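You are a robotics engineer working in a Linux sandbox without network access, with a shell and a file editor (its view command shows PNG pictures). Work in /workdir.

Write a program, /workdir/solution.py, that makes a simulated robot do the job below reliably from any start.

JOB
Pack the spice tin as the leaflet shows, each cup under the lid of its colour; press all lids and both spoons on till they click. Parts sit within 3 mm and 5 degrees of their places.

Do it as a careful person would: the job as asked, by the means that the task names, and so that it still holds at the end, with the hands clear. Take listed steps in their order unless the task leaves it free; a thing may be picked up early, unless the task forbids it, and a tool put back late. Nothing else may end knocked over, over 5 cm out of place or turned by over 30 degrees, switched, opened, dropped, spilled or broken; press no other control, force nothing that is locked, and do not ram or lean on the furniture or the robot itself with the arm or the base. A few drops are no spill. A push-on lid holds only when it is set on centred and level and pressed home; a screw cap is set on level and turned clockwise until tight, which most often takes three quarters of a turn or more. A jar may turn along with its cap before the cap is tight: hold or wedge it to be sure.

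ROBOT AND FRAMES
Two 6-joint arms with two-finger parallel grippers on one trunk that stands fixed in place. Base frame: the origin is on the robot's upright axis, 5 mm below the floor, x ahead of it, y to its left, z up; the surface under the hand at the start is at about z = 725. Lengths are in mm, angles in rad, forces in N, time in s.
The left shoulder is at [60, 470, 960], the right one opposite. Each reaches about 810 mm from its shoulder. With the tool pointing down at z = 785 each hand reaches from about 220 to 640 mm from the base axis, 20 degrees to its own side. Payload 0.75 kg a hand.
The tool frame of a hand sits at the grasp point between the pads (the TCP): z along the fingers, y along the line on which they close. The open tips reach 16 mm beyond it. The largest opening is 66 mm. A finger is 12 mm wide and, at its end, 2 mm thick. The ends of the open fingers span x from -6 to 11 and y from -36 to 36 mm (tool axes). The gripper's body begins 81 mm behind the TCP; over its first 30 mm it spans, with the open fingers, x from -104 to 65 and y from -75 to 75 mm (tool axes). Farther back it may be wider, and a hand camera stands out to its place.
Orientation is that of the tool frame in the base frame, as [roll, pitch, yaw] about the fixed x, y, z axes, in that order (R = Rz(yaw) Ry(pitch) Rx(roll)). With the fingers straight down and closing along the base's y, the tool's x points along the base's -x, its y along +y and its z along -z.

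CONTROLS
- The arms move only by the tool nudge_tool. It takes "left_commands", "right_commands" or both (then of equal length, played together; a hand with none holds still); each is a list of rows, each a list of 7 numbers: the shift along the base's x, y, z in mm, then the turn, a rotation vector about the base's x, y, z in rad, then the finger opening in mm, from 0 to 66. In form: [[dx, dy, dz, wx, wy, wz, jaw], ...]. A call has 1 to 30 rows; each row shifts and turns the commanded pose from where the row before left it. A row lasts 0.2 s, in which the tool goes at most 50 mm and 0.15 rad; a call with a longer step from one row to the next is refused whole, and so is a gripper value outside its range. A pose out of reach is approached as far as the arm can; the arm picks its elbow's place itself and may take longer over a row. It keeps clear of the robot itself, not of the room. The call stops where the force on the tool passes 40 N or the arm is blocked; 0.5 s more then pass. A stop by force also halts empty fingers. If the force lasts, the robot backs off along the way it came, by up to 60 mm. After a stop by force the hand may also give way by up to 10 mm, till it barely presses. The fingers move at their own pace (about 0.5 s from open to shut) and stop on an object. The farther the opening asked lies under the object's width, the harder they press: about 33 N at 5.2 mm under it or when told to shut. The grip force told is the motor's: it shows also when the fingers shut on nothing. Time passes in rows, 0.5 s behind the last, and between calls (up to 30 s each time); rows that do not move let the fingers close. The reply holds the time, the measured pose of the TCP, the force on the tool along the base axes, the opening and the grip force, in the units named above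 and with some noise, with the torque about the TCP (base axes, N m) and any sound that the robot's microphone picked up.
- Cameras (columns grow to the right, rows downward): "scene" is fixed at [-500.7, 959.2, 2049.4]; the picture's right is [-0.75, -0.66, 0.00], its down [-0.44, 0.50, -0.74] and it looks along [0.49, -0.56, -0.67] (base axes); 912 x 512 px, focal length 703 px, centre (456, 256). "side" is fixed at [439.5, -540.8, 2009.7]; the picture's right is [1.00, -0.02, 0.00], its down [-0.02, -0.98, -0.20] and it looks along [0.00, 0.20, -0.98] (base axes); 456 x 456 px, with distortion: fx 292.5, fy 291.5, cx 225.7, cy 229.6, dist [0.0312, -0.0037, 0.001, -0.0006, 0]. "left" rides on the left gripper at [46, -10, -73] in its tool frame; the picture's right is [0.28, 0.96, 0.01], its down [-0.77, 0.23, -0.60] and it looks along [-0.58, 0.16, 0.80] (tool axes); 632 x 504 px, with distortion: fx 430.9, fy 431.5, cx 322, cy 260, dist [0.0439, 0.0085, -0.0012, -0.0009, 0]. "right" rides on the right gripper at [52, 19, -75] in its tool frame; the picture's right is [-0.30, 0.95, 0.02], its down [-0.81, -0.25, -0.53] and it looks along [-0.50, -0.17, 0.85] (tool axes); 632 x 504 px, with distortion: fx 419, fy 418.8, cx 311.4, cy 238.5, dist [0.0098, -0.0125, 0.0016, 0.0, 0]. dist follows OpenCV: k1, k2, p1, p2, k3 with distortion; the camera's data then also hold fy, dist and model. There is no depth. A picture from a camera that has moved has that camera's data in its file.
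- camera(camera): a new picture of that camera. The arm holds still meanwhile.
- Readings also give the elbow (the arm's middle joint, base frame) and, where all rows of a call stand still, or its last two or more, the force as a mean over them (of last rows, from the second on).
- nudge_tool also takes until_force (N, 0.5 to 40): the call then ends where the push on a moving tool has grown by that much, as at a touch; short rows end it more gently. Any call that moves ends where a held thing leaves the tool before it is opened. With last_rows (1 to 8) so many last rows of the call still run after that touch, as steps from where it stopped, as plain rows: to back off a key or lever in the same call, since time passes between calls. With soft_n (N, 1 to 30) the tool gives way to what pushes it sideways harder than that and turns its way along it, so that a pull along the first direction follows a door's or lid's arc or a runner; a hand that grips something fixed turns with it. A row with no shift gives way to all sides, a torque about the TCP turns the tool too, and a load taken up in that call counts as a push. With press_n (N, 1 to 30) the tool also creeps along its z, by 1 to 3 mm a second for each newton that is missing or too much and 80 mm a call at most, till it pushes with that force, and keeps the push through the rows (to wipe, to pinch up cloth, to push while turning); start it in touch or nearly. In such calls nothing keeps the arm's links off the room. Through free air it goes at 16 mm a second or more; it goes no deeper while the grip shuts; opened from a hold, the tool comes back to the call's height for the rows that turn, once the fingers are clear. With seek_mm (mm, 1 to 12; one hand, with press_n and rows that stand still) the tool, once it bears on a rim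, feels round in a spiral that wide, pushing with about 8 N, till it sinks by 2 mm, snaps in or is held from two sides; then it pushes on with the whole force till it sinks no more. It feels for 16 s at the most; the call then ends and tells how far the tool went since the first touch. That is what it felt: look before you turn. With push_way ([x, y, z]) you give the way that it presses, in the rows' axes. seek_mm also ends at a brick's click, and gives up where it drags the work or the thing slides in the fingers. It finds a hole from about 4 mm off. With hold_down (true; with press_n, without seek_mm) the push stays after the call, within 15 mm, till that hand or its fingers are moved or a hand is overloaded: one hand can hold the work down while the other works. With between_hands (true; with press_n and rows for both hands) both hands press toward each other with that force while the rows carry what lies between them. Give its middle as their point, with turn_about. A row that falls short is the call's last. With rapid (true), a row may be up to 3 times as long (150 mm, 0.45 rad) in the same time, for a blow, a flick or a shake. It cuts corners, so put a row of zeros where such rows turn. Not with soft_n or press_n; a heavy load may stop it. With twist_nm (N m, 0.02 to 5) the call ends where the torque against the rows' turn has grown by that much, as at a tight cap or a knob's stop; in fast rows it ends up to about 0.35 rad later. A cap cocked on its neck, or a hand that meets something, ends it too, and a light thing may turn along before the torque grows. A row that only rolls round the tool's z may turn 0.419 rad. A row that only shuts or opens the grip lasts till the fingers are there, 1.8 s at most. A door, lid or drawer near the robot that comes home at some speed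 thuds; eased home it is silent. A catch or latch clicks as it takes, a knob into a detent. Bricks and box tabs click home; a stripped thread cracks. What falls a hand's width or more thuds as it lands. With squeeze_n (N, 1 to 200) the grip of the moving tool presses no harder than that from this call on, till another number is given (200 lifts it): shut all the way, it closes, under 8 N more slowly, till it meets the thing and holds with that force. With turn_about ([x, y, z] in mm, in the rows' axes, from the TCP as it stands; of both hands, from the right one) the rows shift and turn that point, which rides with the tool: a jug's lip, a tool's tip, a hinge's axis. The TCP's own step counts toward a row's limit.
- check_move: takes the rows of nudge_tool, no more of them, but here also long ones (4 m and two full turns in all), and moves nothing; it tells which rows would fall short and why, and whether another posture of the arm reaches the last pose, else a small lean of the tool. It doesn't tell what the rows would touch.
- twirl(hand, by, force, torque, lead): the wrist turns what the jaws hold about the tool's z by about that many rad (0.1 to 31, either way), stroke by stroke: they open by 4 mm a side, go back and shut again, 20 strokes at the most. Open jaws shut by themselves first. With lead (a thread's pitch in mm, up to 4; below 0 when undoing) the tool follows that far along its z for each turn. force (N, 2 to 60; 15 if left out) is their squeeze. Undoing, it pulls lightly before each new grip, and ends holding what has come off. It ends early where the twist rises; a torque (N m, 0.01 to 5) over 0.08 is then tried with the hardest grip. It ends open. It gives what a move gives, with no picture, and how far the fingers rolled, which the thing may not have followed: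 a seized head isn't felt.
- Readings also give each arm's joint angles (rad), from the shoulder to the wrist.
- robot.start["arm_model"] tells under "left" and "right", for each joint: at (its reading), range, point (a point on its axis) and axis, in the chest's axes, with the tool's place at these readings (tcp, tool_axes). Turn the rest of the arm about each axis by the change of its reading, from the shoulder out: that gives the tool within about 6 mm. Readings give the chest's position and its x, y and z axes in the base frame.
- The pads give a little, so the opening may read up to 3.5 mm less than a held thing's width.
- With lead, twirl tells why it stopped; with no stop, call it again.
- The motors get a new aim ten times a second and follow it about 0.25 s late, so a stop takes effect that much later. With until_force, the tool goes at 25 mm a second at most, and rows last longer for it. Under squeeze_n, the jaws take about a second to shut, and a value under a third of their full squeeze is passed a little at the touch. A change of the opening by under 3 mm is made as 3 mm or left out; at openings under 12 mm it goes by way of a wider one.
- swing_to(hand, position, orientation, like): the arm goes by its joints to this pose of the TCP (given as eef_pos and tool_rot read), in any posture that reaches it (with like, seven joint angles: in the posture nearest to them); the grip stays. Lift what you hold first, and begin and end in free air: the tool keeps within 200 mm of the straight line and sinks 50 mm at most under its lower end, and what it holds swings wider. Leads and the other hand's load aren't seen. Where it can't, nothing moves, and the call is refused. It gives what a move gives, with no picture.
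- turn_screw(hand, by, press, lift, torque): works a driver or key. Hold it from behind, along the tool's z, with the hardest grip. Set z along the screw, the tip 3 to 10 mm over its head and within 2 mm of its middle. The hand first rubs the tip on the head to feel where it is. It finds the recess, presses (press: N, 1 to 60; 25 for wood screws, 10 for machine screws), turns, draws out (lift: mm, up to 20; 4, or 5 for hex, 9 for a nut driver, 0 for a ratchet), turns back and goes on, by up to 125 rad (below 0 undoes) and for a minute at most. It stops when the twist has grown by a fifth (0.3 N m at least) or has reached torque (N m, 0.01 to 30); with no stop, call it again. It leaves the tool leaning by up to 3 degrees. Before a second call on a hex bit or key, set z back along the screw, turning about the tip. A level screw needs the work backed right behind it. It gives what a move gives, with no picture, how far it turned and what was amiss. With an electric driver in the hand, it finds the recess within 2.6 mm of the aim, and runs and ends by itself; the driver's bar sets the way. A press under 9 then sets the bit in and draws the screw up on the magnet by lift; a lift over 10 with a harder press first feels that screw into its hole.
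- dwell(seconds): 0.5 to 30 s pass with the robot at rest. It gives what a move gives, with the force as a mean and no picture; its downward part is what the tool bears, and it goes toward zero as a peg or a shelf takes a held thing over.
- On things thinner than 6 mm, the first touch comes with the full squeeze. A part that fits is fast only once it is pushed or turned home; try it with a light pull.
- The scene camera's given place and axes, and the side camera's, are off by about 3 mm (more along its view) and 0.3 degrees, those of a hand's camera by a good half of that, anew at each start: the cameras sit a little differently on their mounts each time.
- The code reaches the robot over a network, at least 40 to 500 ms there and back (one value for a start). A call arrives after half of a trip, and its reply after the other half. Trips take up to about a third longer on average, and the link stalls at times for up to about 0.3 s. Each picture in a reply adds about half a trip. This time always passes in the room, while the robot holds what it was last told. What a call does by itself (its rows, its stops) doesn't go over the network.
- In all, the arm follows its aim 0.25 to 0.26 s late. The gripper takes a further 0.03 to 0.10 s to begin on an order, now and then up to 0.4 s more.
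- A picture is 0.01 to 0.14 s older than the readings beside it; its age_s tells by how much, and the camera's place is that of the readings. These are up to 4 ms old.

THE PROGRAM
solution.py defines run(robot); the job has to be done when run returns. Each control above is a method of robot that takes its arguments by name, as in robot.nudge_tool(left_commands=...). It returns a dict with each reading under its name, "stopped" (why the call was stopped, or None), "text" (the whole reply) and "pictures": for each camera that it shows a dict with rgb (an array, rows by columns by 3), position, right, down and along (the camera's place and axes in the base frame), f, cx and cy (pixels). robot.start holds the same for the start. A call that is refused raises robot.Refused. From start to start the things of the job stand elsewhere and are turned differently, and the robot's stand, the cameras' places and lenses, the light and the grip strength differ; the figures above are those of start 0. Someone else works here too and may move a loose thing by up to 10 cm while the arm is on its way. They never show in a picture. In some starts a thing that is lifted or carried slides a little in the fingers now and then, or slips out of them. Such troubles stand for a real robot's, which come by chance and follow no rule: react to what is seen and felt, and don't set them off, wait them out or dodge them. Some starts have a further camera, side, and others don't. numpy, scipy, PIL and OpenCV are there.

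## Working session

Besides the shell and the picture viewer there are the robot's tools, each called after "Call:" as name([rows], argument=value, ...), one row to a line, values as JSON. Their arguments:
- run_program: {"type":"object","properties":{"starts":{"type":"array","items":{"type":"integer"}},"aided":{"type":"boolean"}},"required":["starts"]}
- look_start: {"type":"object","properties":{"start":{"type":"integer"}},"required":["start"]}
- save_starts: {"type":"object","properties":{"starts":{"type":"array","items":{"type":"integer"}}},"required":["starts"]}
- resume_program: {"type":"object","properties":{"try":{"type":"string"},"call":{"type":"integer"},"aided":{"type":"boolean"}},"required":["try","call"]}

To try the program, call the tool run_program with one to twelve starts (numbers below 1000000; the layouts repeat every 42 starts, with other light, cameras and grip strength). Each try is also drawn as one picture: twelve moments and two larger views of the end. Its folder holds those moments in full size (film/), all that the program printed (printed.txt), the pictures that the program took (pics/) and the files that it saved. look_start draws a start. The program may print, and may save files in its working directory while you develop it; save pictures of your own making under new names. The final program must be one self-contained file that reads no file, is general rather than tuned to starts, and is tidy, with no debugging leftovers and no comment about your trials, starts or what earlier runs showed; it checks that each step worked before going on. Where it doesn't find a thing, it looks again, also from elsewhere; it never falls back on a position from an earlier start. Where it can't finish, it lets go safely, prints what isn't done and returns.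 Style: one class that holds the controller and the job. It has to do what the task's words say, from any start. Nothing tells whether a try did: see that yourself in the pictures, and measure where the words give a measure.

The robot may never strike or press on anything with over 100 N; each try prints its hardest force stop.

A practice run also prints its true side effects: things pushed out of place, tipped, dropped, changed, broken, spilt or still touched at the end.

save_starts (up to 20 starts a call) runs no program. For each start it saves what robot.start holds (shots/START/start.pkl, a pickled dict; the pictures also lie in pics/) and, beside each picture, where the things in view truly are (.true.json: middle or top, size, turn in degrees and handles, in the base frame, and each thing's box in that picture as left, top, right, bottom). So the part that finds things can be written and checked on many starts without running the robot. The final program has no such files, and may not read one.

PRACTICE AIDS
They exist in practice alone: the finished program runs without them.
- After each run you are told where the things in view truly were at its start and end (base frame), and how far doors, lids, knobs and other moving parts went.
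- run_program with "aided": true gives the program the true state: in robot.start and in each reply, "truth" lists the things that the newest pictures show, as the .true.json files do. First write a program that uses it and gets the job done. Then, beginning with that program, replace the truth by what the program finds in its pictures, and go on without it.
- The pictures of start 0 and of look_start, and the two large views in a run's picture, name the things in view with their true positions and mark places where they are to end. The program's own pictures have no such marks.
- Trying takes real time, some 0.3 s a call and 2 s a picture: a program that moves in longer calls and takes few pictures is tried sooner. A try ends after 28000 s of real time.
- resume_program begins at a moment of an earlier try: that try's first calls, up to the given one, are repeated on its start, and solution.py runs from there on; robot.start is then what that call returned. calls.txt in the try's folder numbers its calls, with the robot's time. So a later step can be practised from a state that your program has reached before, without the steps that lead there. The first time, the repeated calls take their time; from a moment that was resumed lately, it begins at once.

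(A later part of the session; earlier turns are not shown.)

```bash
cd /workdir && cat src/c_calib.py src/d_vision.py src/e_parts.py
```

```text
# ---------------------------------------------------------------- calibration

def find_features(view):
    sift = cv2.SIFT_create(1200, contrastThreshold=0.012, enable_precise_upscale=True)
    spots, looks = sift.detectAndCompute(view.rgb.mean(2).astype(np.uint8), view.clear)
    small = [i for i, spot in enumerate(spots) if spot.size < 10]
    view.spots, view.looks, view.matches = np.zeros((0, 2)), np.zeros((0, 128), np.float32), {}
    if small:
        view.spots = (np.array([spots[i].pt for i in small]) - view.K[:2, 2]) / np.diag(view.K)[:2]
        view.looks = np.sqrt(looks[small] / np.maximum(looks[small].sum(1, keepdims=True), 1))


def match_features(a, b):
    """Pairs of indices of the features that two views have in common."""
    nothing = np.zeros((0, 2), int)
    if min(len(a.spots), len(b.spots)) < 15:
        return nothing
    alike, each = a.looks @ b.looks.T, np.arange(len(a.spots))
    best = np.argpartition(-alike, 1, axis=1)[:, :2]
    apart = np.sqrt(np.maximum(2 - 2 * alike[each[:, None], best], 0))
    pairs = np.c_[each, best[:, 0]][(apart[:, 0] < 0.78 * apart[:, 1]) & (alike.argmax(0)[best[:, 0]] == each)]
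    if len(pairs) < 15:
        return nothing
    fits = cv2.findEssentialMat(a.spots[pairs[:, 0]], b.spots[pairs[:, 1]], np.eye(3), cv2.RANSAC, 0.99, 0.003)[1]
    return pairs[fits[:, 0] > 0] if fits is not None and fits.sum() >= 12 else nothing


def feature_tracks(views):
    """For each sighting of a shared feature: its view, its feature and its place in the view."""
    for view in views:
        if not hasattr(view, "spots"):
            find_features(view)
    first = np.cumsum([0] + [len(view.spots) for view in views])
    links = []
    for i, view in enumerate(views):
        for j in range(i):
            if j not in view.matches:
                view.matches[j] = match_features(view, views[j])
            links.append(view.matches[j] + [first[i], first[j]])
    links = np.vstack(links)
    graph = sparse.coo_matrix((np.ones(len(links)), links.T), shape=(first[-1], first[-1]))
    track = connected_components(graph, directed=False)[1]
    shared = np.bincount(track)[track] >= 2
    return (np.repeat(np.arange(len(views)), np.diff(first))[shared],
            np.unique(track[shared], return_inverse=True)[1], np.vstack([v.spots for v in views])[shared])


def block_rows(blocks, columns, count):
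    """A sparse matrix with one block in each row of blocks."""
    n, height, width = blocks.shape
    return sparse.bsr_matrix((blocks, columns, np.arange(n + 1)), shape=(n * height, count * width)).tocsr()


def calibrate(arms, views):
    """Fits the joints' zeros and the cameras' brackets to the views. Returns the points seen."""
    seen_in, track, spots = feature_tracks(views)
    count, size = track.max() + 1, 12 * len(arms)
    prior = np.r_[np.tile(np.repeat([0.008, 0.04, 1.7, 0.003], 3), len(arms)),
                  np.tile(np.repeat([0.15, 0.0005], 3), len(views))] ** -2.0
    trust = np.ones(len(track))
    for pixels in (60, 40, 25, 15, 10, 6, 4, 2.5, 1.5, 1, 0.8, 0.7, 0.6, 0.6, 0.6, 0.6):
        C, R = np.array([v.C for v in views])[seen_in], np.array([v.R for v in views])[seen_in]
        rays = np.einsum("nij,nj->ni", R, np.c_[spots, np.ones(len(spots))])
        rays /= norm(rays)[:, None]
        across = (np.eye(3) - rays[:, :, None] * rays[:, None]) * (trust[:, None, None] + 1e-6)
        normal, pull = np.tile(1e-12 * np.eye(3), (count, 1, 1)), np.zeros((count, 3, 1))
        np.add.at(normal, track, across)
        np.add.at(pull, track, across @ C[:, :, None])
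        points = np.linalg.solve(normal, pull)[:, :, 0]
        reach = points[track] - C
        local = np.einsum("ni,nij->nj", reach, R)
        depth = np.clip(local[:, 2], 50, 900)
        miss = 400 * (spots - local[:, :2] / depth[:, None])
        trust = (300 / depth) ** 2 / (1 + (norm(miss) / pixels) ** 2) ** 2
        weight = (depth == local[:, 2]) / (1 + (norm(miss) / pixels) ** 2) / max(0.3, pixels / 10)
        slope = np.zeros((len(track), 2, 3))
        slope[:, 0, 0] = slope[:, 1, 1] = 1
        slope[:, :, 2] = -local[:, :2] / depth[:, None]
        slope = (400 * weight / depth)[:, None, None] * slope @ R.transpose(0, 2, 1)
        by_view = block_rows(np.concatenate([-slope, np.cross(slope, reach[:, None])], 2), seen_in, len(views))
        by_point = block_rows(slope, track, count)
        firm = np.tile(1e-9 * np.eye(3), (count, 1, 1))
        np.add.at(firm, track, slope.transpose(0, 2, 1) @ slope)
        spread = np.linalg.inv(firm)
        tie = by_view.T @ by_point
        lean_on, rest = tie @ block_rows(spread, np.arange(count), count), (miss * weight[:, None]).ravel()
        chain = np.zeros((6 * len(views), len(prior)))
        for i, view in enumerate(views):
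            carry, at = np.eye(6), 12 * HANDS.index(view.arm.hand)
            carry[:3, 3:] = np.cross(np.eye(3), view.C - view.p).T
            chain[6 * i:6 * i + 6, at:at + 12] = carry @ np.c_[view.J, np.kron(np.eye(2), view.axes)]
            chain[6 * i:6 * i + 6, size + 6 * i:size + 6 * i + 6] = carry
        state = np.concatenate([arm.errors for arm in arms] + [view.slop for view in views])
        state += np.linalg.solve(chain.T @ (by_view.T @ by_view - lean_on @ tie.T).toarray() @ chain + np.diag(prior),
                                 chain.T @ (by_view.T @ rest - lean_on @ (by_point.T @ rest)) - prior * state)
        for arm, errors in zip(arms, state[:size].reshape(-1, 12)):
            arm.errors = errors
        for view, slop in zip(views, state[size:].reshape(-1, 6)):
            view.slop = slop
            pose_view(view)
    sure = (np.bincount(track, norm(miss) < 1) >= 3) & (np.trace(spread, axis1=1, axis2=2) < 4 ** 2)
    return points[sure]


# ---------------------------------------------------------------- outlines
# An outline has one row for each point of an edge: place, tangent, and the depth of the side below it.
# Where that side faces the camera, its lower edge is the one that stands out.

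def ring(radius, height, side=0.0, x=0.0):
    angles = np.linspace(0, 2 * np.pi, int(14 * np.sqrt(radius)), endpoint=False)
    return np.c_[radius * way(angles) + [x, 0, height], way(angles + np.pi / 2), np.full(len(angles), side)]


def line(a, b, side=0.0, pitch=2.0):
    a, along = np.array(a, float), np.subtract(b, a)
    count = max(1, int(norm(along) / pitch))
    shares = (np.arange(count)[:, None] + 0.5) / count
    return np.c_[a + shares * along, np.tile(np.r_[along / norm(along), side], (count, 1))]


def box(x0, x1, y0, y1, height, side=0.0, pitch=2.0):
    corners = [(x0, y0, height), (x1, y0, height), (x1, y1, height), (x0, y1, height)]
    return np.vstack([line(corners[i - 1], corners[i], side, pitch) for i in range(4)])


def edge_profiles(view, outline, thing, reach, tin):
    """Edge strength across a thing's outline, and how its points move with the thing's pose and size."""
    offsets, tangents = thing.size * outline[:, :3] @ thing.axes.T, outline[:, 3:6] @ thing.axes.T
    facing = (np.cross(tangents, thing.axes[:, 2]) * (view.C - thing.at - offsets)).sum(1) > 0
    offsets = offsets - np.outer(facing * outline[:, 6] * thing.size, thing.axes[:, 2])
    points = thing.at + offsets
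    across = np.cross(points - view.C, tangents)
    across /= norm(across)[:, None]
    pixels = project(view, points)
    normal = (project(view, points + 0.1 * tangents) - pixels) @ [[0, 1], [-1, 0]]
    normal /= norm(normal)[:, None] + 1e-9
    across *= ((project(view, points + 0.1 * across) - pixels) * normal).sum(1, keepdims=True) / 0.1
    colours, seen = sample(view, pixels[:, None] + np.arange(-2 * reach, 2 * reach + 1)[:, None] / 2 * normal[:, None])
    strength = norm(cv2.filter2D(colours, -1, np.array([[-1, -2, -2, 0, 2, 2, 1]]) / 9)) * seen
    use = seen[:, 2 * reach]
    if tin is not None:
        rise = np.maximum(tin.at[2] + tin.kind.height * tin.size - points[:, 2:], 0) / (view.C[2] - points[:, 2:])
        use &= norm((points + rise * (view.C - points) - tin.at)[:, :2]) < BORE * tin.size - 0.5
    slope = np.c_[across, np.cross(offsets, across), (across * offsets).sum(1)]
    return strength[use], slope[use]


def fit(views, thing, slack, outline=None, tin=None):
    """Moves a thing onto its edges in the views. slack: how far its place, turn and size may be off.

    Returns the share of its visible outline that lies on edges, and how many outlines' worth was visible.
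    """
    outline = thing.kind.outline if outline is None else outline
    slack, state, random = np.array(slack, float), np.zeros(7), np.random.default_rng(0)
    at, axes, size, reach = thing.at, thing.axes, thing.size, 24
    steps = np.arange(-2 * reach, 2 * reach + 1) / 2
    for spread, blur in ((1.0, 2.0), (0.45, 1.2), (0.2, 0.7), (0, 1.5), (0, 1.0), (0, 0.7), (0, 0.6)):
        strength, slope = map(np.vstack, zip(*[edge_profiles(view, outline, thing, reach, tin) for view in views]))
        if len(slope) < 12:
            return 0.0, 0.0
        each, slope = np.arange(len(slope)), slope * slack
        stands_out = strength / (cv2.blur(strength, (19, 1)) + 2.0)
        if spread:
            tries = np.vstack([np.zeros(7), spread * random.normal(size=(1200, 7))])
            index = np.clip(2 * (tries @ slope.T + reach) + 0.5, 0, 4 * reach).astype(int)
            score = cv2.GaussianBlur(stands_out, (0, 1), 2 * blur)[each, index].mean(1)
            state += tries[np.argmax(score - 0.004 * ((state + tries) ** 2).sum(1))]
        else:
            below, above = np.roll(strength, 1, 1), np.roll(strength, -1, 1)
            peaks = stands_out * (strength > below) * (strength >= above)
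            best = np.argmax(peaks * np.exp(-0.5 * (steps / 1.5 / blur) ** 2), 1)
            miss = steps[best] + (0.25 * (above - below) / (np.abs(2 * strength - below - above) + 1e-6))[each, best]
            weight = np.minimum(peaks[each, best], 1.5) ** 2 / (1 + (miss / blur) ** 2) ** 2 / 2
            state += np.linalg.solve(slope.T * weight @ slope + np.eye(7), slope.T @ (weight * miss) - state)
        change = state * slack
        thing.at, thing.axes, thing.size = at + change[:3], turn(change[3:6]) @ axes, size * (1 + change[6])
    return np.mean((np.abs(miss) < 1) & (peaks[each, best] > 0.9)), len(slope) / len(outline)


def from_above(views, middle, half, step, heading=0.0):
    """Each view's colours and weights on a level grid whose columns run toward heading."""
    count = 2 * int(half / step) + 1
    span = step * np.c_[way(heading), way(heading + np.pi / 2)]
    corner, cells = middle - span.sum(1) * (count // 2), np.arange(count, dtype=np.float32)
    for view in views:
        H, flags = view.K @ view.R.T @ np.c_[span, corner - view.C], cv2.WARP_INVERSE_MAP
        seen = cv2.warpPerspective(view.clear, H, (count, count), flags=flags | cv2.INTER_NEAREST)
        seen = cv2.erode(seen, np.ones((3, 3))) * (H[2, 0] * cells + H[2, 1] * cells[:, None] + H[2, 2] > 0)
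        if seen.any():
            u, v, height = np.r_[(view.C - corner) @ span / step, view.C[2] - middle[2]].astype(np.float32)
            apart = (cells * step - u) ** 2 + (cells[:, None] * step - v) ** 2 + height ** 2
            yield (cv2.warpPerspective(view.rgb, H, (count, count), flags=flags | cv2.INTER_LINEAR),
                   seen * (height ** 2 / apart) ** 2 * 300 / height)


def edge_field(views, middle, half, step, heading=0.0):
    """Edges on a level grid, with their doubled angles as two layers; a third tells what is in sight."""
    total = np.zeros((2 * int(half / step) + 1,) * 2 + (3,), np.float32)
    for colours, weight in from_above(views, middle, half, step, heading):
        gx, gy = (cv2.Sobel(colours, -1, *order, scale=1 / 8) for order in ((1, 0), (0, 1)))
        xx, yy, xy = (cv2.transform(a * b, np.ones((1, 3))) for a, b in ((gx, gx), (gy, gy), (gx, gy)))
        share = weight / (xx + yy + 0.5 * cv2.blur(xx + yy, (5, 5)) + 9)
        total += cv2.merge([(xx - yy) * share, 2 * xy * share, weight])
    return total / (total[..., 2:] + 0.02)


def scan(field, outline, step, headings=(0.0,)):
    """For each cell of a field, how well an outline fits there, and at which heading."""
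    best, which, half = np.full(field.shape[:2], -1.0), np.zeros(field.shape[:2]), int(norm(outline[:, :2]).max() / step) + 2
    for heading in headings:
        kernel, angles = np.zeros((2 * half + 1, 2 * half + 1, 3), np.float32), 2 * (heading_of(outline[:, 3:]) + heading)
        column, row, _ = (outline[:, :3] @ turn(UP * heading).T / step + half).round().astype(int).T
        np.add.at(kernel, (row, column), np.c_[-np.cos(angles), -np.sin(angles), np.ones(len(angles))] / len(angles))
        a, b, seen = (cv2.filter2D(field[..., i], -1, kernel[..., i], borderType=cv2.BORDER_CONSTANT) for i in range(3))
        score = (a + b) / np.sqrt(np.maximum(seen, 0.3))
        which[score > best] = heading
        best = np.maximum(best, score)
    return best, which


def detect(views, kind, size, middle, half, count=1):
    """The likeliest places for things of a kind that stand at the height of middle, best first."""
    step, top, found = kind.step, middle + UP * kind.mark[0, 2] * size, []
    score, heading = scan(edge_field(views, top, half + kind.radius, step), kind.mark * size, step, kind.headings)
    cells = (np.arange(len(score)) - len(score) // 2) * step
    score[np.hypot(cells, cells[:, None]) > half] = -1
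    for _ in range(count):
        row, column = np.unravel_index(score.argmax(), score.shape)
        found.append(Record(kind=kind, size=size, at=middle + [cells[column], cells[row], 0],
                            axes=turn(UP * heading[row, column]), score=score[row, column]))
        score[np.hypot(cells - cells[column], cells[:, None] - cells[row]) < 20 * step] = -1
    return [thing for thing in found if thing.score > 0.1]


def nearest_views(views, thing, count=10):
    """The views that show most of a thing from closest by."""
    spots = thing.at + thing.size * thing.kind.mark[None, ::4, :3] @ thing.axes.T
    return sorted(views, key=lambda view: -sample(view, project(view, spots))[1].mean() ** 2 / norm(view.C - thing.at))[:count]


def colour_of(views, thing):
    """Logarithm of a thing's colour, from the views that look most steeply at it."""
    spots = thing.at + thing.size * thing.kind.patch[:, :3] @ thing.axes.T
    steep = sorted(views, key=lambda view: (thing.at[2] - view.C[2]) / norm(thing.at - view.C))
    colours = np.vstack([colour[seen] for colour, seen in (sample(view, project(view, spots[None])) for view in steep)])
    return np.log(np.median(colours[:3 * len(spots)], 0) + 15) if len(colours) else np.zeros(3)


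def sort_by_colour(things, colours):
    """For each of the given colours, the thing that has it, whatever the light."""
    seen, chosen = np.array([thing.colour for thing in things]), np.arange(len(colours))
    for _ in range(2):
        apart = norm(colours[:, None] - colours.mean(0) - seen + seen[chosen].mean(0))
        chosen = linear_sum_assignment(apart ** 2 - [thing.score for thing in things])[1]
    return [things[i] for i in chosen]


# ---------------------------------------------------------------- the parts at their usual size

def kind_of(radius, height, mark, outline=None, step=1.0, headings=(0.0,), **more):
    """mark: the level edges that are searched for; outline: all edges that are fitted."""
    return Record(radius=radius, height=height, mark=mark, outline=mark if outline is None else outline,
                  step=step, headings=headings, **more)


# patch: where the colour is read; solids: upright cylinders as x, radius and top;
# grip: x, height and width of the place that the fingertips hold.
BORE = 83.2
RING = 55.6  # from the tin's middle to that of an outer cup
CLIP = 49.6  # from the glass lid's middle to that of a clip
CLIPS = np.vstack([box(-6.7, 6.7, y - 1.4, y + 1.4, 18.4, 4.0)
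                   for y in (-CLIP - 5.85, -CLIP + 5.85, CLIP - 5.85, CLIP + 5.85)])
TIN = kind_of(86.5, 58.0, ring(85.8, 57.2), np.vstack([ring(85.8, 57.2), ring(BORE, 57.2)]), 2.0,
              patch=ring(30.0, 3.0), solids=[(0, 86.5, 58.0)])
CUP = kind_of(26.8, 36.0, ring(24.1, 36.0), np.vstack([ring(24.1, 36.0), ring(26.8, 36.0)]),
              patch=ring(9.0, 27.0), solids=[(0, 26.8, 36.0)], grip=(0.0, 29.0, 53.6))
LID = kind_of(26.5, 19.0, ring(26.5, 7.0), np.vstack([ring(26.45, 7.3, 1.0), ring(6.3, 18.4)]),
              patch=ring(20.0, 7.3), solids=[(0, 26.5, 7.3), (0, 6.5, 19.0)], grip=(0.0, 11.5, 13.0))
GLASS = kind_of(91.0, 35.0, np.vstack([ring(73.0, 14.0), ring(88.2, 14.0)]),
                np.vstack([ring(73.0, 14.0), ring(88.2, 14.0), ring(11.8, 33.7, 19.5), CLIPS]), 2.0,
                patch=ring(80.0, 14.0), solids=[(0, 91.0, 14.0), (0, 12.0, 35.0)], grip=(0.0, 22.0, 24.0))
GLASS_CLIPS = kind_of(60.0, 18.4, CLIPS, headings=np.arange(0, np.pi, 0.025))
SPOON = kind_of(60.0, 10.5, np.vstack([box(-60, -12, -4, 4, 10.2, 10.0), ring(12.0, 10.5), ring(9.7, 10.5)]),
                headings=np.arange(0, 2 * np.pi, 0.04), patch=line((-57, 0, 10), (-14, 0, 10)),
                solids=[(0, 12.0, 10.5)] + [(x, 4.5, 10.0) for x in range(-56, -12, 6)], grip=(-22.0, 6.0, 8.0))
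CUP_TRAY = kind_of(170.0, 14.0, np.vstack([box(-d, d, -d - 10, d + 10, 14.0, pitch=4.0) for d in (108, 112)]),
                   step=4.0, headings=np.arange(-0.7, 0.7, 0.025), half=np.array([116.0, 126.0]))
LID_TRAY = kind_of(240.0, 14.0, np.vstack([box(-d, d, -d - 94, d + 94, 14.0, pitch=4.0) for d in (108, 112)]),
                   step=4.0, headings=np.arange(-0.7, 0.7, 0.02), half=np.array([115.0, 209.0]))

# The leaflet's order: the middle, then counter-clockwise from under a clip.
COLOURS = ("white", "yellow", "black", "red", "green", "orange", "brown")
CUP.colours = np.log(15.0 + np.array([(222, 217, 203), (209, 144, 14), (66, 51, 42), (158, 43, 27),
                                      (123, 141, 72), (174, 82, 30), (125, 93, 53)]))
LID.colours = np.log(15.0 + np.array([(219, 216, 199), (216, 183, 51), (74, 72, 66), (174, 68, 48),
                                      (85, 143, 82), (215, 122, 49), (141, 104, 70)]))
TRAY_FLOOR = 4.0
TIN_FLOOR = 3.0
LID_SEAT = 32.0  # a closed lid's foot above its cup's
GLASS_SEAT = 50.0  # the closed glass lid's foot above the tin's
SPOON_SEAT = 12.0  # a clipped spoon's foot above the glass lid's
LEANS = np.array([tool_axes(0, lean) for lean in np.arange(-0.42, 0.85, 0.06)])
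```

```bash
cd /workdir && cat src/g_control.py src/h_see.py
```

```text
class Trouble(Exception):
    """A step did not work out."""


class Packer:
    """Moves the arms, keeps track of the parts and packs the tin."""

    def __init__(self, robot):
        self.robot = robot
        self.arms = self.right, self.left = [arm_of(robot.start, hand) for hand in HANDS]
        self.views, self.parts, self.trays, self.clicks = [], [], [], 0
        self.read(robot.start)

    # ------------------------------------------------------------ the controller

    def read(self, reply):
        for arm in self.arms:
            arm.q, arm.width = joints_of(arm, reply), reply[arm.hand + "_gripper_width"]
            arm.p, arm.axes, arm.J = forward(arm, arm.q + arm.errors[:6])
            arm.force = np.array(reply[arm.hand + "_ft_force"])
        self.clicks += "click" in reply["text"]

    def send(self, arm, aims):
        """Leads the commanded pose through the given joint angles."""
        rows, (p, R, _) = [], forward(arm, arm.aim)
        for aim in aims:
            at, axes, _ = forward(arm, aim)
            step = np.r_[at - p, turn_of(axes @ R.T)]
            parts = 1 + int(max(norm(step[:3]) / 49, norm(step[3:]) / 0.145))
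            rows += [(step / parts).tolist() + [float(arm.jaw)]] * parts
            p, R = at, axes
        arm.aim, arm.parked = aims[-1], False
        for first in range(0, len(rows), 30):
            reply = self.robot.nudge_tool(**{arm.hand + "_commands": rows[first:first + 30]})
            self.read(reply)
            if reply["stopped"]:
                arm.aim, arm.sense = arm.q, np.zeros(6)
                raise Trouble(f"the {arm.hand} arm was stopped: {reply['stopped']}")

    def follow(self, arm, path, rest=1):
        """Moves along joint angles, leading each joint by what its friction holds it back."""
        aims, q = [], arm.q
        spare = arm.aim - q - lead(arm, q, arm.sense)
        for goal in path:
            arm.sense = np.clip(arm.sense + (goal - q) / 0.0008, -1, 1)
            spare = spare * np.exp(-np.abs(goal - q) / 0.25)
            aims.append(goal + lead(arm, goal, arm.sense) + spare)
            q = goal
        self.send(arm, aims + aims[-1:] * rest)

    def move(self, arm, *legs, rest=1):
        """Goes in straight lines through legs of place, axes and millimetres a row."""
        path, q = [], arm.q + arm.errors[:6]
        for place, axes, pace in legs:
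            p, R, _ = forward(arm, q)
            goal = inverse(arm, place, axes, q if norm(place - p) + 200 * norm(turn_of(axes @ R.T)) < 120
                           else posture(arm, place, axes))
            count = 1 + int(max(norm(place - p), 300 * np.abs(goal - q)[3:].max()) / pace)
            for share in np.arange(1, count) / count:
                tilt = turn(share * np.cross(R[:, 2], axes[:, 2])) @ R
                path.append(inverse(arm, p + share * (place - p), tilt, q + share * (goal - q), any_heading=True))
            path.append(goal)
            q = goal
        self.follow(arm, [q - arm.errors[:6] for q in path], rest)
        if norm(arm.p - place) > 30:
            raise Trouble(f"the {arm.hand} arm fell short")

    def set_jaws(self, arm, opening):
        rows = 2 + int(abs(opening - arm.width) / 25)
        arm.jaw = min(opening, OPEN)
        self.send(arm, [arm.aim] * rows)

    def guide(self, arm, point, goal, axes, tolerance, tries=4):
        """Brings a point that rides with the tool down to a goal, correcting what the soft joints leave."""
        for _ in range(tries):
            at = arm.p + arm.axes @ point
            if norm((at - goal)[:2]) < tolerance and at[2] < goal[2] + 1.2:
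                break
            R = axes if norm(turn_of(axes @ arm.axes.T)) > 0.012 else arm.axes
            target = np.r_[goal[:2], np.clip(at[2] - 0.5, goal[2] - 2, goal[2])]
            self.move(arm, (target - R @ point, R, np.clip(norm(target - at) / 4, 3, 12)))
        return arm.p + arm.axes @ point - goal

    def rise(self, arm, height):
        """Lifts the tool, slowly and straight at first."""
        self.move(arm, (arm.p + UP * 12, arm.axes, 4), (in_reach(arm, arm.p + UP * height, arm.axes), arm.axes, 20))

    def travel(self, arm, place, axes):
        """Goes to a pose over the top of the work, with the other arm out of the way."""
        self.park(self.arms[arm is self.right])
        level, pace = HIGH if arm.parked else self.table + 150, 32 if arm.load else 45
        legs = [(in_reach(arm, p * [1, 1, 0] + UP * level, R), R, pace)
                for p, R in ((arm.p, arm.axes), (place, axes)) if p[2] < level - 10]
        self.move(arm, *legs, (in_reach(arm, place, axes), axes, pace))

    def park(self, arm):
        if not arm.parked:
            heading = 0.45 * arm.side
            self.move(arm, (in_reach(arm, arm.p * [1, 1, 0] + UP * HIGH, arm.axes), arm.axes, 45),
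                      (arm.shoulder * [1, 1, 0] + 300 * way(heading) + UP * HIGH, tool_axes(heading, 0), 45))
            arm.parked = True

    def synchronise(self, arm):
        """Sets the commanded pose, which cannot be read, to a known one."""
        aim = arm.q + lead(arm, arm.q, arm.sense)
        p, R, _ = forward(arm, aim)
        try:
            self.read(self.robot.swing_to(hand=arm.hand, position=p.tolist(), like=np.insert(aim, 2, 0).tolist(),
                                          orientation=Rotation.from_matrix(R).as_euler("xyz").tolist()))
            arm.aim = aim
        except self.robot.Refused:
            pass

    # ------------------------------------------------------------ seeing

    def look(self, arm):
        view = view_of(self.robot.camera(camera=arm.hand)["pictures"][arm.hand], arm)
        hide_fingers(view, 8)
        return view

    def sweep(self, arm, gazes):
        """Takes a picture for each spot, height, swing and lean."""
        views = []
        for spot, height, swing, lean in gazes:
            self.travel(arm, *gaze(arm, np.r_[spot[:2], self.table], height, swing, lean))
            views.append(self.look(arm))
        return views

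    def floor(self, place):
        """The height of the table or the tray at a place."""
        return self.table + TRAY_FLOOR * any(self.outside(tray, place) < 0 for tray in self.trays)

    @staticmethod
    def outside(tray, places):
        return (np.abs((places - tray.at) @ tray.axes)[..., :2] - tray.kind.half * tray.size).max(-1)

    def search(self, views, kind, middle, half, count, rough=False):
        """Things of a kind that stand at about the height of middle, with their edges fitted."""
        found = detect(views, kind, self.size, middle, half, count)
        for thing in found:
            near = nearest_views(views, thing)
            if kind is GLASS:
                thing.axes = (detect(near, GLASS_CLIPS, self.size, thing.at, 3) + [thing])[0].axes
            slack = [1.5, 1.5, 2.5 if rough else 1, 0, 0, 0.02, 0.012 if rough else 0.002]
            thing.support, thing.seen = fit(near, thing, slack, tin=self.tin if self.in_tin(thing) else None)
            thing.colour, thing.packed = colour_of(near, thing), False
        return [thing for thing in found if thing.support + thing.score > 0.9 and thing.seen > 0.25]

    def in_tin(self, thing):
        return thing.kind in (CUP, LID) and norm((thing.at - self.tin.at)[:2]) < BORE * self.size

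    def find_tin_and_trays(self, side):
        """Looks over the whole table from high up."""
        for arm in self.arms:
            self.views += self.sweep(arm, [((x, -arm.side * y), HIGH, side * swing, lean) for x, y, swing, lean in (
                (400, 470, -0.6, -0.3), (560, 450, 0.5, -0.1), (560, 270, -0.8, 0.0), (380, 280, 0.9, -0.3),
                (370, 80, -0.5, -0.2), (540, 60, 0.4, 0.1), (450, -120, -0.3, 0.15))])
        calibrate(self.arms, self.views)
        tins = [tin for z in range(696, 745, 8) for size in np.arange(0.9, 1.11, 0.025)
                for tin in detect(self.views, TIN, size, np.array([450.0, -70.0, z]), 320)]
        self.tin = max(tins, key=lambda tin: tin.score, default=None)
        if not tins or self.tin.score < 0.4:
            raise Trouble("the tin was not found")
        fit(nearest_views(self.views, self.tin), self.tin, [2, 2, 4, 0, 0, 0, 0.02], TIN.mark)
        self.table, self.size = self.tin.at[2], self.tin.size
        self.trays = (detect(self.views, CUP_TRAY, 1.0, self.tin.at + [0, -250, 0], 200)
                      + detect(self.views, LID_TRAY, self.size, self.tin.at + [0, 330, 0], 220))
        if len(self.trays) < 2:
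            raise Trouble("the trays were not found")

    def find_parts(self, side):
        """Looks at the work from closer by, calibrates the arms on it and names the parts."""
        tin, cups, lids = self.tin.at, self.trays[0].at, self.trays[1].at + 90 * self.trays[1].axes[:, 1]
        for arm, own, other in ((self.left, lids, tin), (self.right, cups, (tin + lids) / 2)):
            self.views += self.sweep(arm, [(spot, self.table + height, side * swing, lean) for spot, height, swing, lean in (
                (other, 230, 0.3, 0.45), (tin, 150, -0.2, 0.5), (tin, 190, 0.8, 0.1), ((tin + own) / 2, 170, -1.1, 0.0),
                ((tin + own) / 2, 200, 1.3, -0.25), (own, 150, 0.0, 0.3), (own, 170, -0.7, -0.25), (own, 200, 0.7, -0.1))])
        points = calibrate(self.arms, self.views)
        fit(nearest_views(self.views, self.tin), self.tin, [3, 3, 3, 0, 0, 0, 0.01], TIN.mark)
        self.table = self.tin.at[2]
        cups, lids, glass, spoons = [
            self.search(self.views, kind, np.r_[self.trays[kind is not CUP].at[:2], self.table + TRAY_FLOOR], half, count, True)
            for kind, half, count in ((CUP, 260, 9), (LID, 330, 9), (GLASS, 240, 1), (SPOON, 330, 2))]
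        if min(len(cups), len(lids)) < 7 or len(glass + spoons) < 3:
            raise Trouble(f"only {len(cups)} cups, {len(lids + glass)} lids and {len(spoons)} spoons were found")
        self.cups, self.lids = sort_by_colour(cups, CUP.colours), sort_by_colour(lids, LID.colours)
        self.glass, self.spoons = glass[0], spoons
        self.parts = self.cups + self.lids + glass + spoons
        self.size = np.median([thing.size for thing in self.cups + self.lids + glass * 7])
        names = [f"{colour} {what}" for what in ("cup", "lid") for colour in COLOURS]
        for thing, name in zip(self.parts + [self.tin], names + ["glass lid", "first spoon", "second spoon", "tin"]):
            thing.name, thing.size, thing.packed = name, self.size, thing is self.tin
            fit(nearest_views(self.views, thing), thing, [0.7, 0.7, 0.7, 0, 0, 0.005, 0])
        self.table = self.tin.at[2]
        apart = np.min([self.outside(tray, points) for tray in self.trays] + [norm((points - tin)[:, :2]) - 100], 0)
        tall = points[:, 2] > self.table + np.where(apart > 0, 15, 80)
        self.clutter = cKDTree(points[tall & (points[:, 2] < HIGH - 50)])

    def survey(self):
        self.table = 720.0
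        for arm in self.arms:
            self.park(arm)
            self.synchronise(arm)
        for step in (self.find_tin_and_trays, self.find_parts):
            try:
                step(1)
            except Trouble:
                step(-0.6)

    def locate(self, views, thing, half):
        """Finds a thing again within half of where it is thought to be. True if it is there."""
        others = [other for other in self.parts if other is not thing and other.kind is thing.kind]
        for found in self.search(views, thing.kind, thing.at, half, 1 + int(half / 15)):
            if all(norm(other.at - found.at) > 20 for other in others):
                thing.at, thing.axes = found.at, found.axes
                return True
        return False

    def see_load(self, arm):
        """Measures how the load sits in the fingers. Returns the view, with the load masked out."""
        view, thing = self.look(arm), arm.load
        for slack in (1.0, 3.5):
            thing.at, thing.axes = view.p + view.axes @ arm.hold, view.axes @ arm.hold_axes
            support, _ = fit([view], thing, slack * np.array([1.5, 1.5, 1.5, 0.025, 0.025, 0.015, 0]))
            if support > 0.55:
                arm.hold, arm.hold_axes = view.axes.T @ (thing.at - view.p), view.axes.T @ thing.axes
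                break
        else:
            raise Trouble(f"the {thing.name} is not seen in the fingers")
        if thing.kind is not GLASS:
            edges = thing.size * thing.kind.outline[:, :3]
            hide(view, thing.at + np.vstack([edges, edges * [1, 1, 0]]) @ thing.axes.T, 4)
        return view
```

```bash
cd /workdir && cat src/i_plan.py src/j_skills.py dev/x_dev.py dev/x_cups.py dev/build.py dev/mock.py
```

```text
    # ------------------------------------------------------------ planning

    def clearance(self, points, ignore):
        """How far each point is from the tin, the parts, the table and the robot's own stand."""
        def beside(across, above):
            return np.hypot(np.maximum(across, 0), np.maximum(above, 0)) + np.minimum(np.maximum(across, above), 0)

        z, middle = points[..., 2], points.reshape(-1, 3).mean(0)
        wall = np.abs(norm(points[..., :2] - self.tin.at[:2]) - (BORE + TIN.radius) / 2 * self.size) - 1.6
        gap = np.minimum(beside(wall, z - self.tin.at[2] - TIN.height * self.size), z - self.table + 1)
        gap = np.minimum(gap, beside(points[..., 0] - STAND[0], np.abs(z - STAND[1]) - STAND[2]))
        for thing in self.parts:
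            if thing is not ignore and norm((thing.at - middle)[:2]) < thing.kind.radius + 100:
                for x, radius, top in self.size * np.array(thing.kind.solids):
                    at = thing.at + x * thing.axes[:, 0]
                    gap = np.minimum(gap, beside(norm(points[..., :2] - at[:2]) - radius, z - at[2] - top))
        return gap

    def pose_costs(self, arm, tips, axes, opening, ignore):
        """How awkward it is to have the fingertips at these places with these axes."""
        p = tips - axes @ TIP
        wrist = p - arm.tool_length * axes[..., 2] - arm.shoulder
        far = np.maximum(norm(wrist), norm(wrist + UP * 35))
        swing = np.abs(wrap(heading_of(axes[..., 1]) - np.pi / 2 - heading_of(wrist)))
        lean = np.arccos(-np.clip(axes[..., 2, 2], -1, 1))
        pitch = (np.arctan2(-axes[..., 2, 2], (axes[..., 2] * way(heading_of(wrist))).sum(-1))
                 - np.arccos(np.minimum(norm(wrist) / arm.span, 1)) + np.arcsin(wrist[..., 2] / norm(wrist)))
        cost = (4 * lean ** 2 + 300 * np.maximum(lean - 0.5, 0) ** 2 + 0.15 * swing ** 2
                + (np.maximum(far - 560, 0) / 35) ** 2 + 30 * np.maximum(0.35 - pitch, 0))
        fine = (far < REACH) & (swing < 2.6)
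        if fine.any():
            points = p[fine][:, None] + hand_points(opening) @ axes[fine].transpose(0, 2, 1)
            gap = np.minimum(self.clearance(points, ignore).min(1),
                             np.maximum(self.clutter.query(points[:, -45:], distance_upper_bound=50)[0].min(1) / 6, 1))
            cost[fine] += 0.35 * np.maximum(4.5 - gap, 0) ** 2 + 20 * np.maximum(-gap, 0)
        return np.where(fine, cost, np.inf)

    def grip_point(self, kind, site, axes, shift):
        """Where the fingertips hold a thing at a site, shifted along their heading."""
        return (site.at + self.size * (kind.grip[0] * site.axes[:, 0] + kind.grip[1] * UP)
                + shift * np.cross(axes[..., 1], UP))

    def grip_costs(self, arm, thing, site):
        """The grips on a thing at a site, by heading, lean and shift: their axes, shifts and costs."""
        turns = np.arange(0, 2 * np.pi, np.pi if thing.kind is SPOON else np.pi / 18)
        headings = np.array([turn(UP * (heading_of(site.axes[:, 0]) + angle)) for angle in turns])
        shifts = np.array([0.0, -2.0, 2.0] if thing.kind is CUP else [0.0])
        axes = np.repeat((headings[:, None] @ LEANS)[:, :, None], len(shifts), 2)
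        tips = self.grip_point(thing.kind, site, axes, shifts[:, None])
        opening = thing.kind.grip[2] * self.size + (3 if site.packed else 7)
        return axes, shifts, self.pose_costs(arm, tips, axes, opening, thing) + 0.1 * np.abs(shifts)

    @staticmethod
    def best_carry(arm, thing, site, taking, leaving):
        """The cheapest way to take a thing by one of some grips and to leave it at a site by the same."""
        total = taking[2][:, None] + leaving[2]
        if thing.kind in (GLASS, SPOON):
            total[~np.eye(len(total), dtype=bool)] = np.inf
        take, leave, lean, shift = np.unravel_index(total.argmin(), total.shape)
        return Record(cost=total.min(), arm=arm, site=site, take=taking[0][take, lean, shift],
                      leave=leaving[0][leave, lean, shift], shift=taking[1][shift])

    def free_spots(self, radius, ignore):
        """Level places on the table or a tray with nothing within radius."""
        corners = [tray.at + tray.axes[:, :2] @ (tray.kind.half * tray.size * [x, y])
                   for tray in self.trays for x in (-1, 1) for y in (-1, 1)]
        sides = ConvexHull(np.array(corners)[:, :2]).equations
        spots = np.mgrid[200:720:5, -600:600:5, self.table:self.table + 1].reshape(3, -1).T
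        rims = np.min([self.outside(tray, spots) for tray in self.trays], 0)
        spots[:, 2] += TRAY_FLOOR * (rims < 0)
        free = ((spots[:, :2] @ sides[:, :2].T + sides[:, 2]).max(1) < 15 - 0.8 * radius) & (np.abs(rims + 6) > radius + 8)
        for thing in self.parts + [self.tin]:
            if thing is not ignore and not (thing.packed and ignore is self.tin):
                for x, reach, _ in self.size * np.array(thing.kind.solids):
                    free &= norm((spots - thing.at - x * thing.axes[:, 0])[:, :2]) > radius + reach
        return spots[free]

    def resting_sites(self, thing, arms):
        """A few free sites for a thing that are handy for the given arms."""
        spots, sites = self.free_spots(min(thing.kind.radius, 32 if thing.kind is SPOON else 99) * self.size + 8, thing), []
        for _ in range(3):
            if len(spots):
                far = np.max([norm((spots - arm.shoulder)[:, :2]) for arm in arms], 0)
                spot = spots[np.argmin(np.maximum(far, 520) + 0.05 * norm(spots - thing.at))]
                spots = spots[norm(spots - spot) > 35]
                for heading in np.arange(0, 2 * np.pi, np.pi / 12 if thing.kind in (GLASS, SPOON) else 7):
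                    sites.append(Record(at=spot - thing.kind.grip[0] * way(heading), axes=turn(UP * heading), packed=False))
        return sites

    def plan(self, thing, goals):
        """The next carry that brings a thing to one of its goals, straight or by way of a resting site."""
        taking = {arm.hand: self.grip_costs(arm, thing, thing) for arm in self.arms}
        leaving = {arm.hand: [self.grip_costs(arm, thing, goal) for goal in goals] for arm in self.arms}
        carries = [self.best_carry(arm, thing, goal, taking[arm.hand], grips)
                   for arm in self.arms for goal, grips in zip(goals, leaving[arm.hand])]
        for first, second in product(self.arms, repeat=2):
            least = taking[first.hand][2].min() + min(grips[2].min() for grips in leaving[second.hand]) + DETOUR
            if least < min(carry.cost for carry in carries):
                for site in self.resting_sites(thing, (first, second)):
                    carry = self.best_carry(first, thing, site, taking[first.hand], self.grip_costs(first, thing, site))
                    onward = self.grip_costs(second, thing, site)
                    carry.cost += DETOUR + min(self.best_carry(second, thing, None, onward, grips).cost
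                                               for grips in leaving[second.hand])
                    carries.append(carry)
        return min(carries, key=lambda carry: carry.cost)

    # ------------------------------------------------------------ handling the parts

    def inspect(self, arm, tips, axes):
        """A view from a short way back along the fingers."""
        arm.jaw = OPEN
        self.travel(arm, tips - axes @ [-5, 0, 85], axes)
        return self.look(arm)

    def take(self, thing, carry):
        arm, axes, kind, expected = carry.arm, carry.take, thing.kind, Record(at=thing.at, axes=thing.axes)
        view = self.inspect(arm, self.grip_point(kind, thing, axes, carry.shift), axes)
        if not self.locate([view], thing, 12):
            raise Trouble(f"the {thing.name} is not where it was")
        if kind in (GLASS, SPOON):
            change = heading_of((thing.axes @ expected.axes.T)[:, 0])
            if kind is GLASS and abs(change) > np.pi / 2:
                thing.axes, change = turn(UP * np.pi) @ thing.axes, wrap(change + np.pi)
            if abs(change) > 0.15:
                raise Trouble(f"the {thing.name} has turned")
            axes = turn(UP * change) @ axes
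        tips, width = self.grip_point(kind, thing, axes, carry.shift), kind.grip[2] * self.size
        above = tips + UP * ((kind.height - kind.grip[1]) * self.size + 5)
        arm.jaw = min(width + (5 if thing.packed else 10), OPEN)
        self.move(arm, (above + UP * 25 - axes @ TIP, axes, 20), (above + UP * 8 - axes @ TIP, axes, 8))
        self.guide(arm, TIP, above, axes, 1.2)
        if self.guide(arm, TIP, tips, axes, 1.2, 3)[2] > 2.5:
            raise Trouble(f"the fingers did not get down beside the {thing.name}")
        self.set_jaws(arm, 0)
        if not -6 < arm.width - width < 2.5:
            raise Trouble(f"the fingers missed the {thing.name}")
        arm.load, thing.packed = thing, False
        arm.hold_axes = axes.T @ thing.axes
        arm.hold = arm.axes.T @ (thing.at - arm.p) * [1, 0, 1]
        self.rise(arm, 50)

    def hold_pose(self, arm, site, axes):
        """The tool's axes, near the given ones, at which its load stands as at the site."""
        level = site.axes @ arm.hold_axes.T
        if arm.load.kind in (CUP, LID):
            level = turn(UP * (heading_of(axes[:, 1]) - heading_of(level[:, 1]))) @ level
        return level

    def see_tin(self, view):
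        """Sets the tin, and what is packed, where a close view shows it. False if it is not there."""
        before = self.tin.at
        support, seen = fit([view], self.tin, [1.2, 1.2, 0.3, 0, 0, 0, 0.002])
        shift, self.tin.at, self.tin.size = self.tin.at - before, before, self.size
        print('   tin', shift, round(support, 2), round(seen, 2))
        return support > 0.5

    def hover(self, carry):
        arm, site = carry.arm, carry.site
        top = self.tin.at[2] + TIN.height * self.size + 20 if site.packed else 0
        over = np.r_[site.at[:2], max(top, site.at[2] + 32)]
        self.travel(arm, over - carry.leave @ arm.hold, carry.leave)
        view = self.see_load(arm)
        self.see_tin(view)
        return self.hold_pose(arm, site, carry.leave)

    def release(self, arm, room):
        thing, arm.load = arm.load, None
        self.set_jaws(arm, thing.kind.grip[2] * self.size + room)
        self.rise(arm, 35)
import pickle,time,copy,os
np.set_printoptions(precision=1,suppress=True,linewidth=200)
def _draw(v,t,o,before=None):
    im=(v.rgb*(0.7+0.3*v.clear[...,None])).clip(0,255).astype(np.uint8);P=t.at+t.size*o[:,:3]@t.axes.T
    f=(np.cross(o[:,3:6]@t.axes.T,t.axes[:,2])*(v.C-P)).sum(1)>0
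    for u in project(v,P-np.outer(f*o[:,6]*t.size,t.axes[:,2])): cv2.circle(im,tuple((u*8).round().astype(int)),6,(0,255,255),-1,cv2.LINE_AA,3)
    return im
_fit=fit
def fit(views,thing,slack,outline=None,tin=None):
    a=thing.at;r=_fit(views,thing,slack,outline,tin)
    if len(views)==1 and hasattr(views[0],'n'):
        v=views[0];v.k=getattr(v,'k',0)+1;im=_draw(v,thing,thing.kind.outline if outline is None else outline)
        cv2.putText(im,'%d %.2f %.2f %s'%(v.n,*r,thing.at-a),(5,20),0,.6,(255,0,255),2);cv2.imwrite('fit_%03d_%d.jpg'%(v.n,v.k),im[...,::-1])
    return r
class Spy:
    def __init__(s,robot): s.r=robot;s.start=robot.start;s.Refused=robot.Refused;s.n=0;s.T={t['name']:t for t in robot.start.get('truth',[])};s.f=open('trace.txt','w');s.last=robot.start
    def __getattr__(s,name):
        def call(**k):
            if s.n>1500: raise SystemExit('too many calls')
            r=getattr(s.r,name)(**k);s.n+=1;s.T.update({t['name']:t for t in r.get('truth',[])})
            if 'clock' in r and 'left_eef_pos' in r:
                s.last=r;x={k:v for k,v in r.items() if v and not k.startswith(('left_','right_','left joints','right joints','chest','clock','text','truth','pictures'))}
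                if x: print('  !',s.n,str(x)[:300]);print('  !',s.n,x,file=s.f)
            return r
        return call
class Dev(Packer):
    def look(s,arm):
        v=Packer.look(s,arm);v.n=s.robot.n
        if s.parts:
            w=copy.copy(v);w.rgb=w.rgb.astype(np.uint8);w.arm=None;w.hand=arm.hand;pickle.dump(w.__dict__,open('view_%03d.pkl'%v.n,'wb'))
        return v
    def move(s,arm,*legs,**k):
        try: Packer.move(s,arm,*legs,**k)
        finally: print(s.robot.n,s.robot.last['clock'],arm.hand[0],'goal',legs[-1][0],'miss',arm.p-legs[-1][0],turn_of(arm.axes@legs[-1][1].T)*1e3,'F',arm.force,'w',arm.width,'spare',(arm.aim-arm.q-lead(arm,arm.q,arm.sense))*1e3,file=s.robot.f,flush=True)
    def save(s,tag):
        K=['TIN','CUP','LID','GLASS','SPOON','CUP_TRAY','LID_TRAY']
        class Pk(pickle.Pickler):
            def persistent_id(_,o):
                if o is Record: return 'Record'
                for k in K:
                    if o is globals()[k]: return k
        Pk(open('state_%d.pkl'%s.robot.n,'wb')).dump({k:v for k,v in s.__dict__.items() if k not in('robot','views')});print('== saved',s.robot.n,tag,'t',s.robot.last['clock'])
    def load(s,run,n):
        class Un(pickle.Unpickler):
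            def persistent_load(_,k): return globals()[k]
        s.__dict__.update(Un(open('/workdir/runs/%s/state_%d.pkl'%(run,n),'rb')).load());s.robot.n=n;s.read(s.robot.start)
SP=dict(zip(COLOURS,'salt turmeric mustard chilli cardamom masala cumin'.split()))
def true(P,name):
    T=P.robot.T;c,k=(name.split()+[''])[:2];n='glass tin lid' if c=='glass' else SP[c]+' cup' if k=='cup' else c+' cup lid'
    f=lambda t:np.r_[t['centre'][:2],t['foot_top_z'][0]]
    return (f(T[n])-f(T['round spice tin']),T[n]['tilt']) if n in T else None
def run(robot):
    P=Dev(Spy(robot));t=time.time();P.survey();print('size',P.size,'table',P.table,time.time()-t);P.save('survey')
    al=bearing(P.right,P.tin.at)+np.pi
    for i,c in enumerate(P.cups):
        site=Record(at=P.tin.at+P.size*(UP*TIN_FLOOR+(i>0)*RING*way(al+(i-1)*np.pi/3)),axes=np.eye(3),packed=True)
        carry=P.plan(c,[site]);a=carry.arm;print(c.name,round(carry.cost,1),a.hand,carry.shift,carry.take[:,2],carry.leave[:,2],carry.site is site)
        P.take(c,carry);h=a.hold,a.hold_axes;print('   width',a.width)
        R=P.hover(carry);print('   hold',a.hold-h[0],turn_of(a.hold_axes@h[1].T)*1e3)
        inw=(P.tin.at-site.at)*[.06,.06,0]
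        print('  ',P.guide(a,a.hold,site.at+inw+UP*49,R,2),P.guide(a,a.hold,site.at+UP*41,R,.7,6),P.guide(a,a.hold,site.at+UP*8,R,1),P.guide(a,a.hold,site.at+UP*3,R,.7),P.guide(a,a.hold,site.at-UP*4,R,1,1),a.force)
        P.release(a,4);c.at=site.at;c.packed=True
        v=P.inspect(a,site.at+UP*29,carry.leave);print('   seen',P.locate([v],c,8),c.at-site.at,'true',true(P,c.name)[0]-(site.at-P.tin.at),true(P,c.name)[1]);P.see_tin(v)
        P.save(c.name)
import sys,glob
s=''.join(open(f).read() for f in sorted(glob.glob('/workdir/src/*.py')))
for f in sys.argv[1:]: s+='\n\n'+open('/workdir/dev/'+f).read()
open('/workdir/solution.py','w').write(s);compile(s,'solution.py','exec')
exec(open('/workdir/dev/off.py').read())
class Mock:
    class Refused(Exception): pass
    def __init__(s,st):
        s.start=pickle.load(open(f'/workdir/shots/{st}/start.pkl','rb'));s.a={h:arm_of(s.start,h) for h in HANDS};s.t=0;s.n=0
        for a in s.a.values(): a.c=a.q+lead(a,a.q,0);a.cp,a.cR,_=forward(a,a.c);a.limits[0,2]=a.straight+.05;a.maxjump=0
    def reply(s):
        r={'stopped':None,'text':'','clock':s.t};s.n+=1
        for h,a in s.a.items():
            p,R,_=forward(a,a.q);r.update({h+'_eef_pos':p.round(1).tolist(),h+'_tool_rot':Rotation.from_matrix(R).as_euler('xyz').round(3).tolist(),h+'_ft_force':[0,0,0],h+'_gripper_width':a.width,h+'_finger_force':0,h+'_joint angles':np.insert(a.q,2,0).round(3).tolist()})
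        return r
    def step(s,a):
        c=inverse(a,a.cp,a.cR,a.c);j=abs(c-a.c).max()
        if j>.4: print('JUMP',a.hand,j,a.cp,c)
        a.c=c;lo=c-lead(a,a.q,1.2);hi=c-lead(a,a.q,-1.2);a.q=np.clip(a.q,lo,hi)
    def nudge_tool(s,**k):
        for h,a in s.a.items():
            rows=k.get(h+'_commands',[]);assert len(rows)<=30
            for r in rows:
                r=np.array(r);assert norm(r[:3])<=50 and norm(r[3:6])<=.15 and 0<=r[6]<=66
                a.cp=a.cp+r[:3];a.cR=turn(r[3:6])@a.cR;a.width=r[6];s.step(a);s.t+=.2
        s.t+=.7;return s.reply()
    def swing_to(s,hand,position,orientation,like=None):
        a=s.a[hand];a.cp=np.array(position);a.cR=Rotation.from_euler('xyz',orientation).as_matrix();s.step(a);return s.reply()
    def camera(s,camera):
        p=dict(s.start['pictures'][camera])
        if camera in s.a:
            a=s.a[camera];t,R,_=forward(a,a.q);L=R@a.eye_axes;p.update(position=t+R@a.eye,right=L[:,0],down=L[:,1],along=L[:,2])
        return {'pictures':{camera:p}}
if __name__=='__main__':
    import os;os.chdir('/tmp');exec(open('/workdir/dev/'+sys.argv[1]).read());m=Mock(int(sys.argv[2]));t=time.time();run(m);print('sim',m.t,'calls',m.n,'cpu',time.time()-t)
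```

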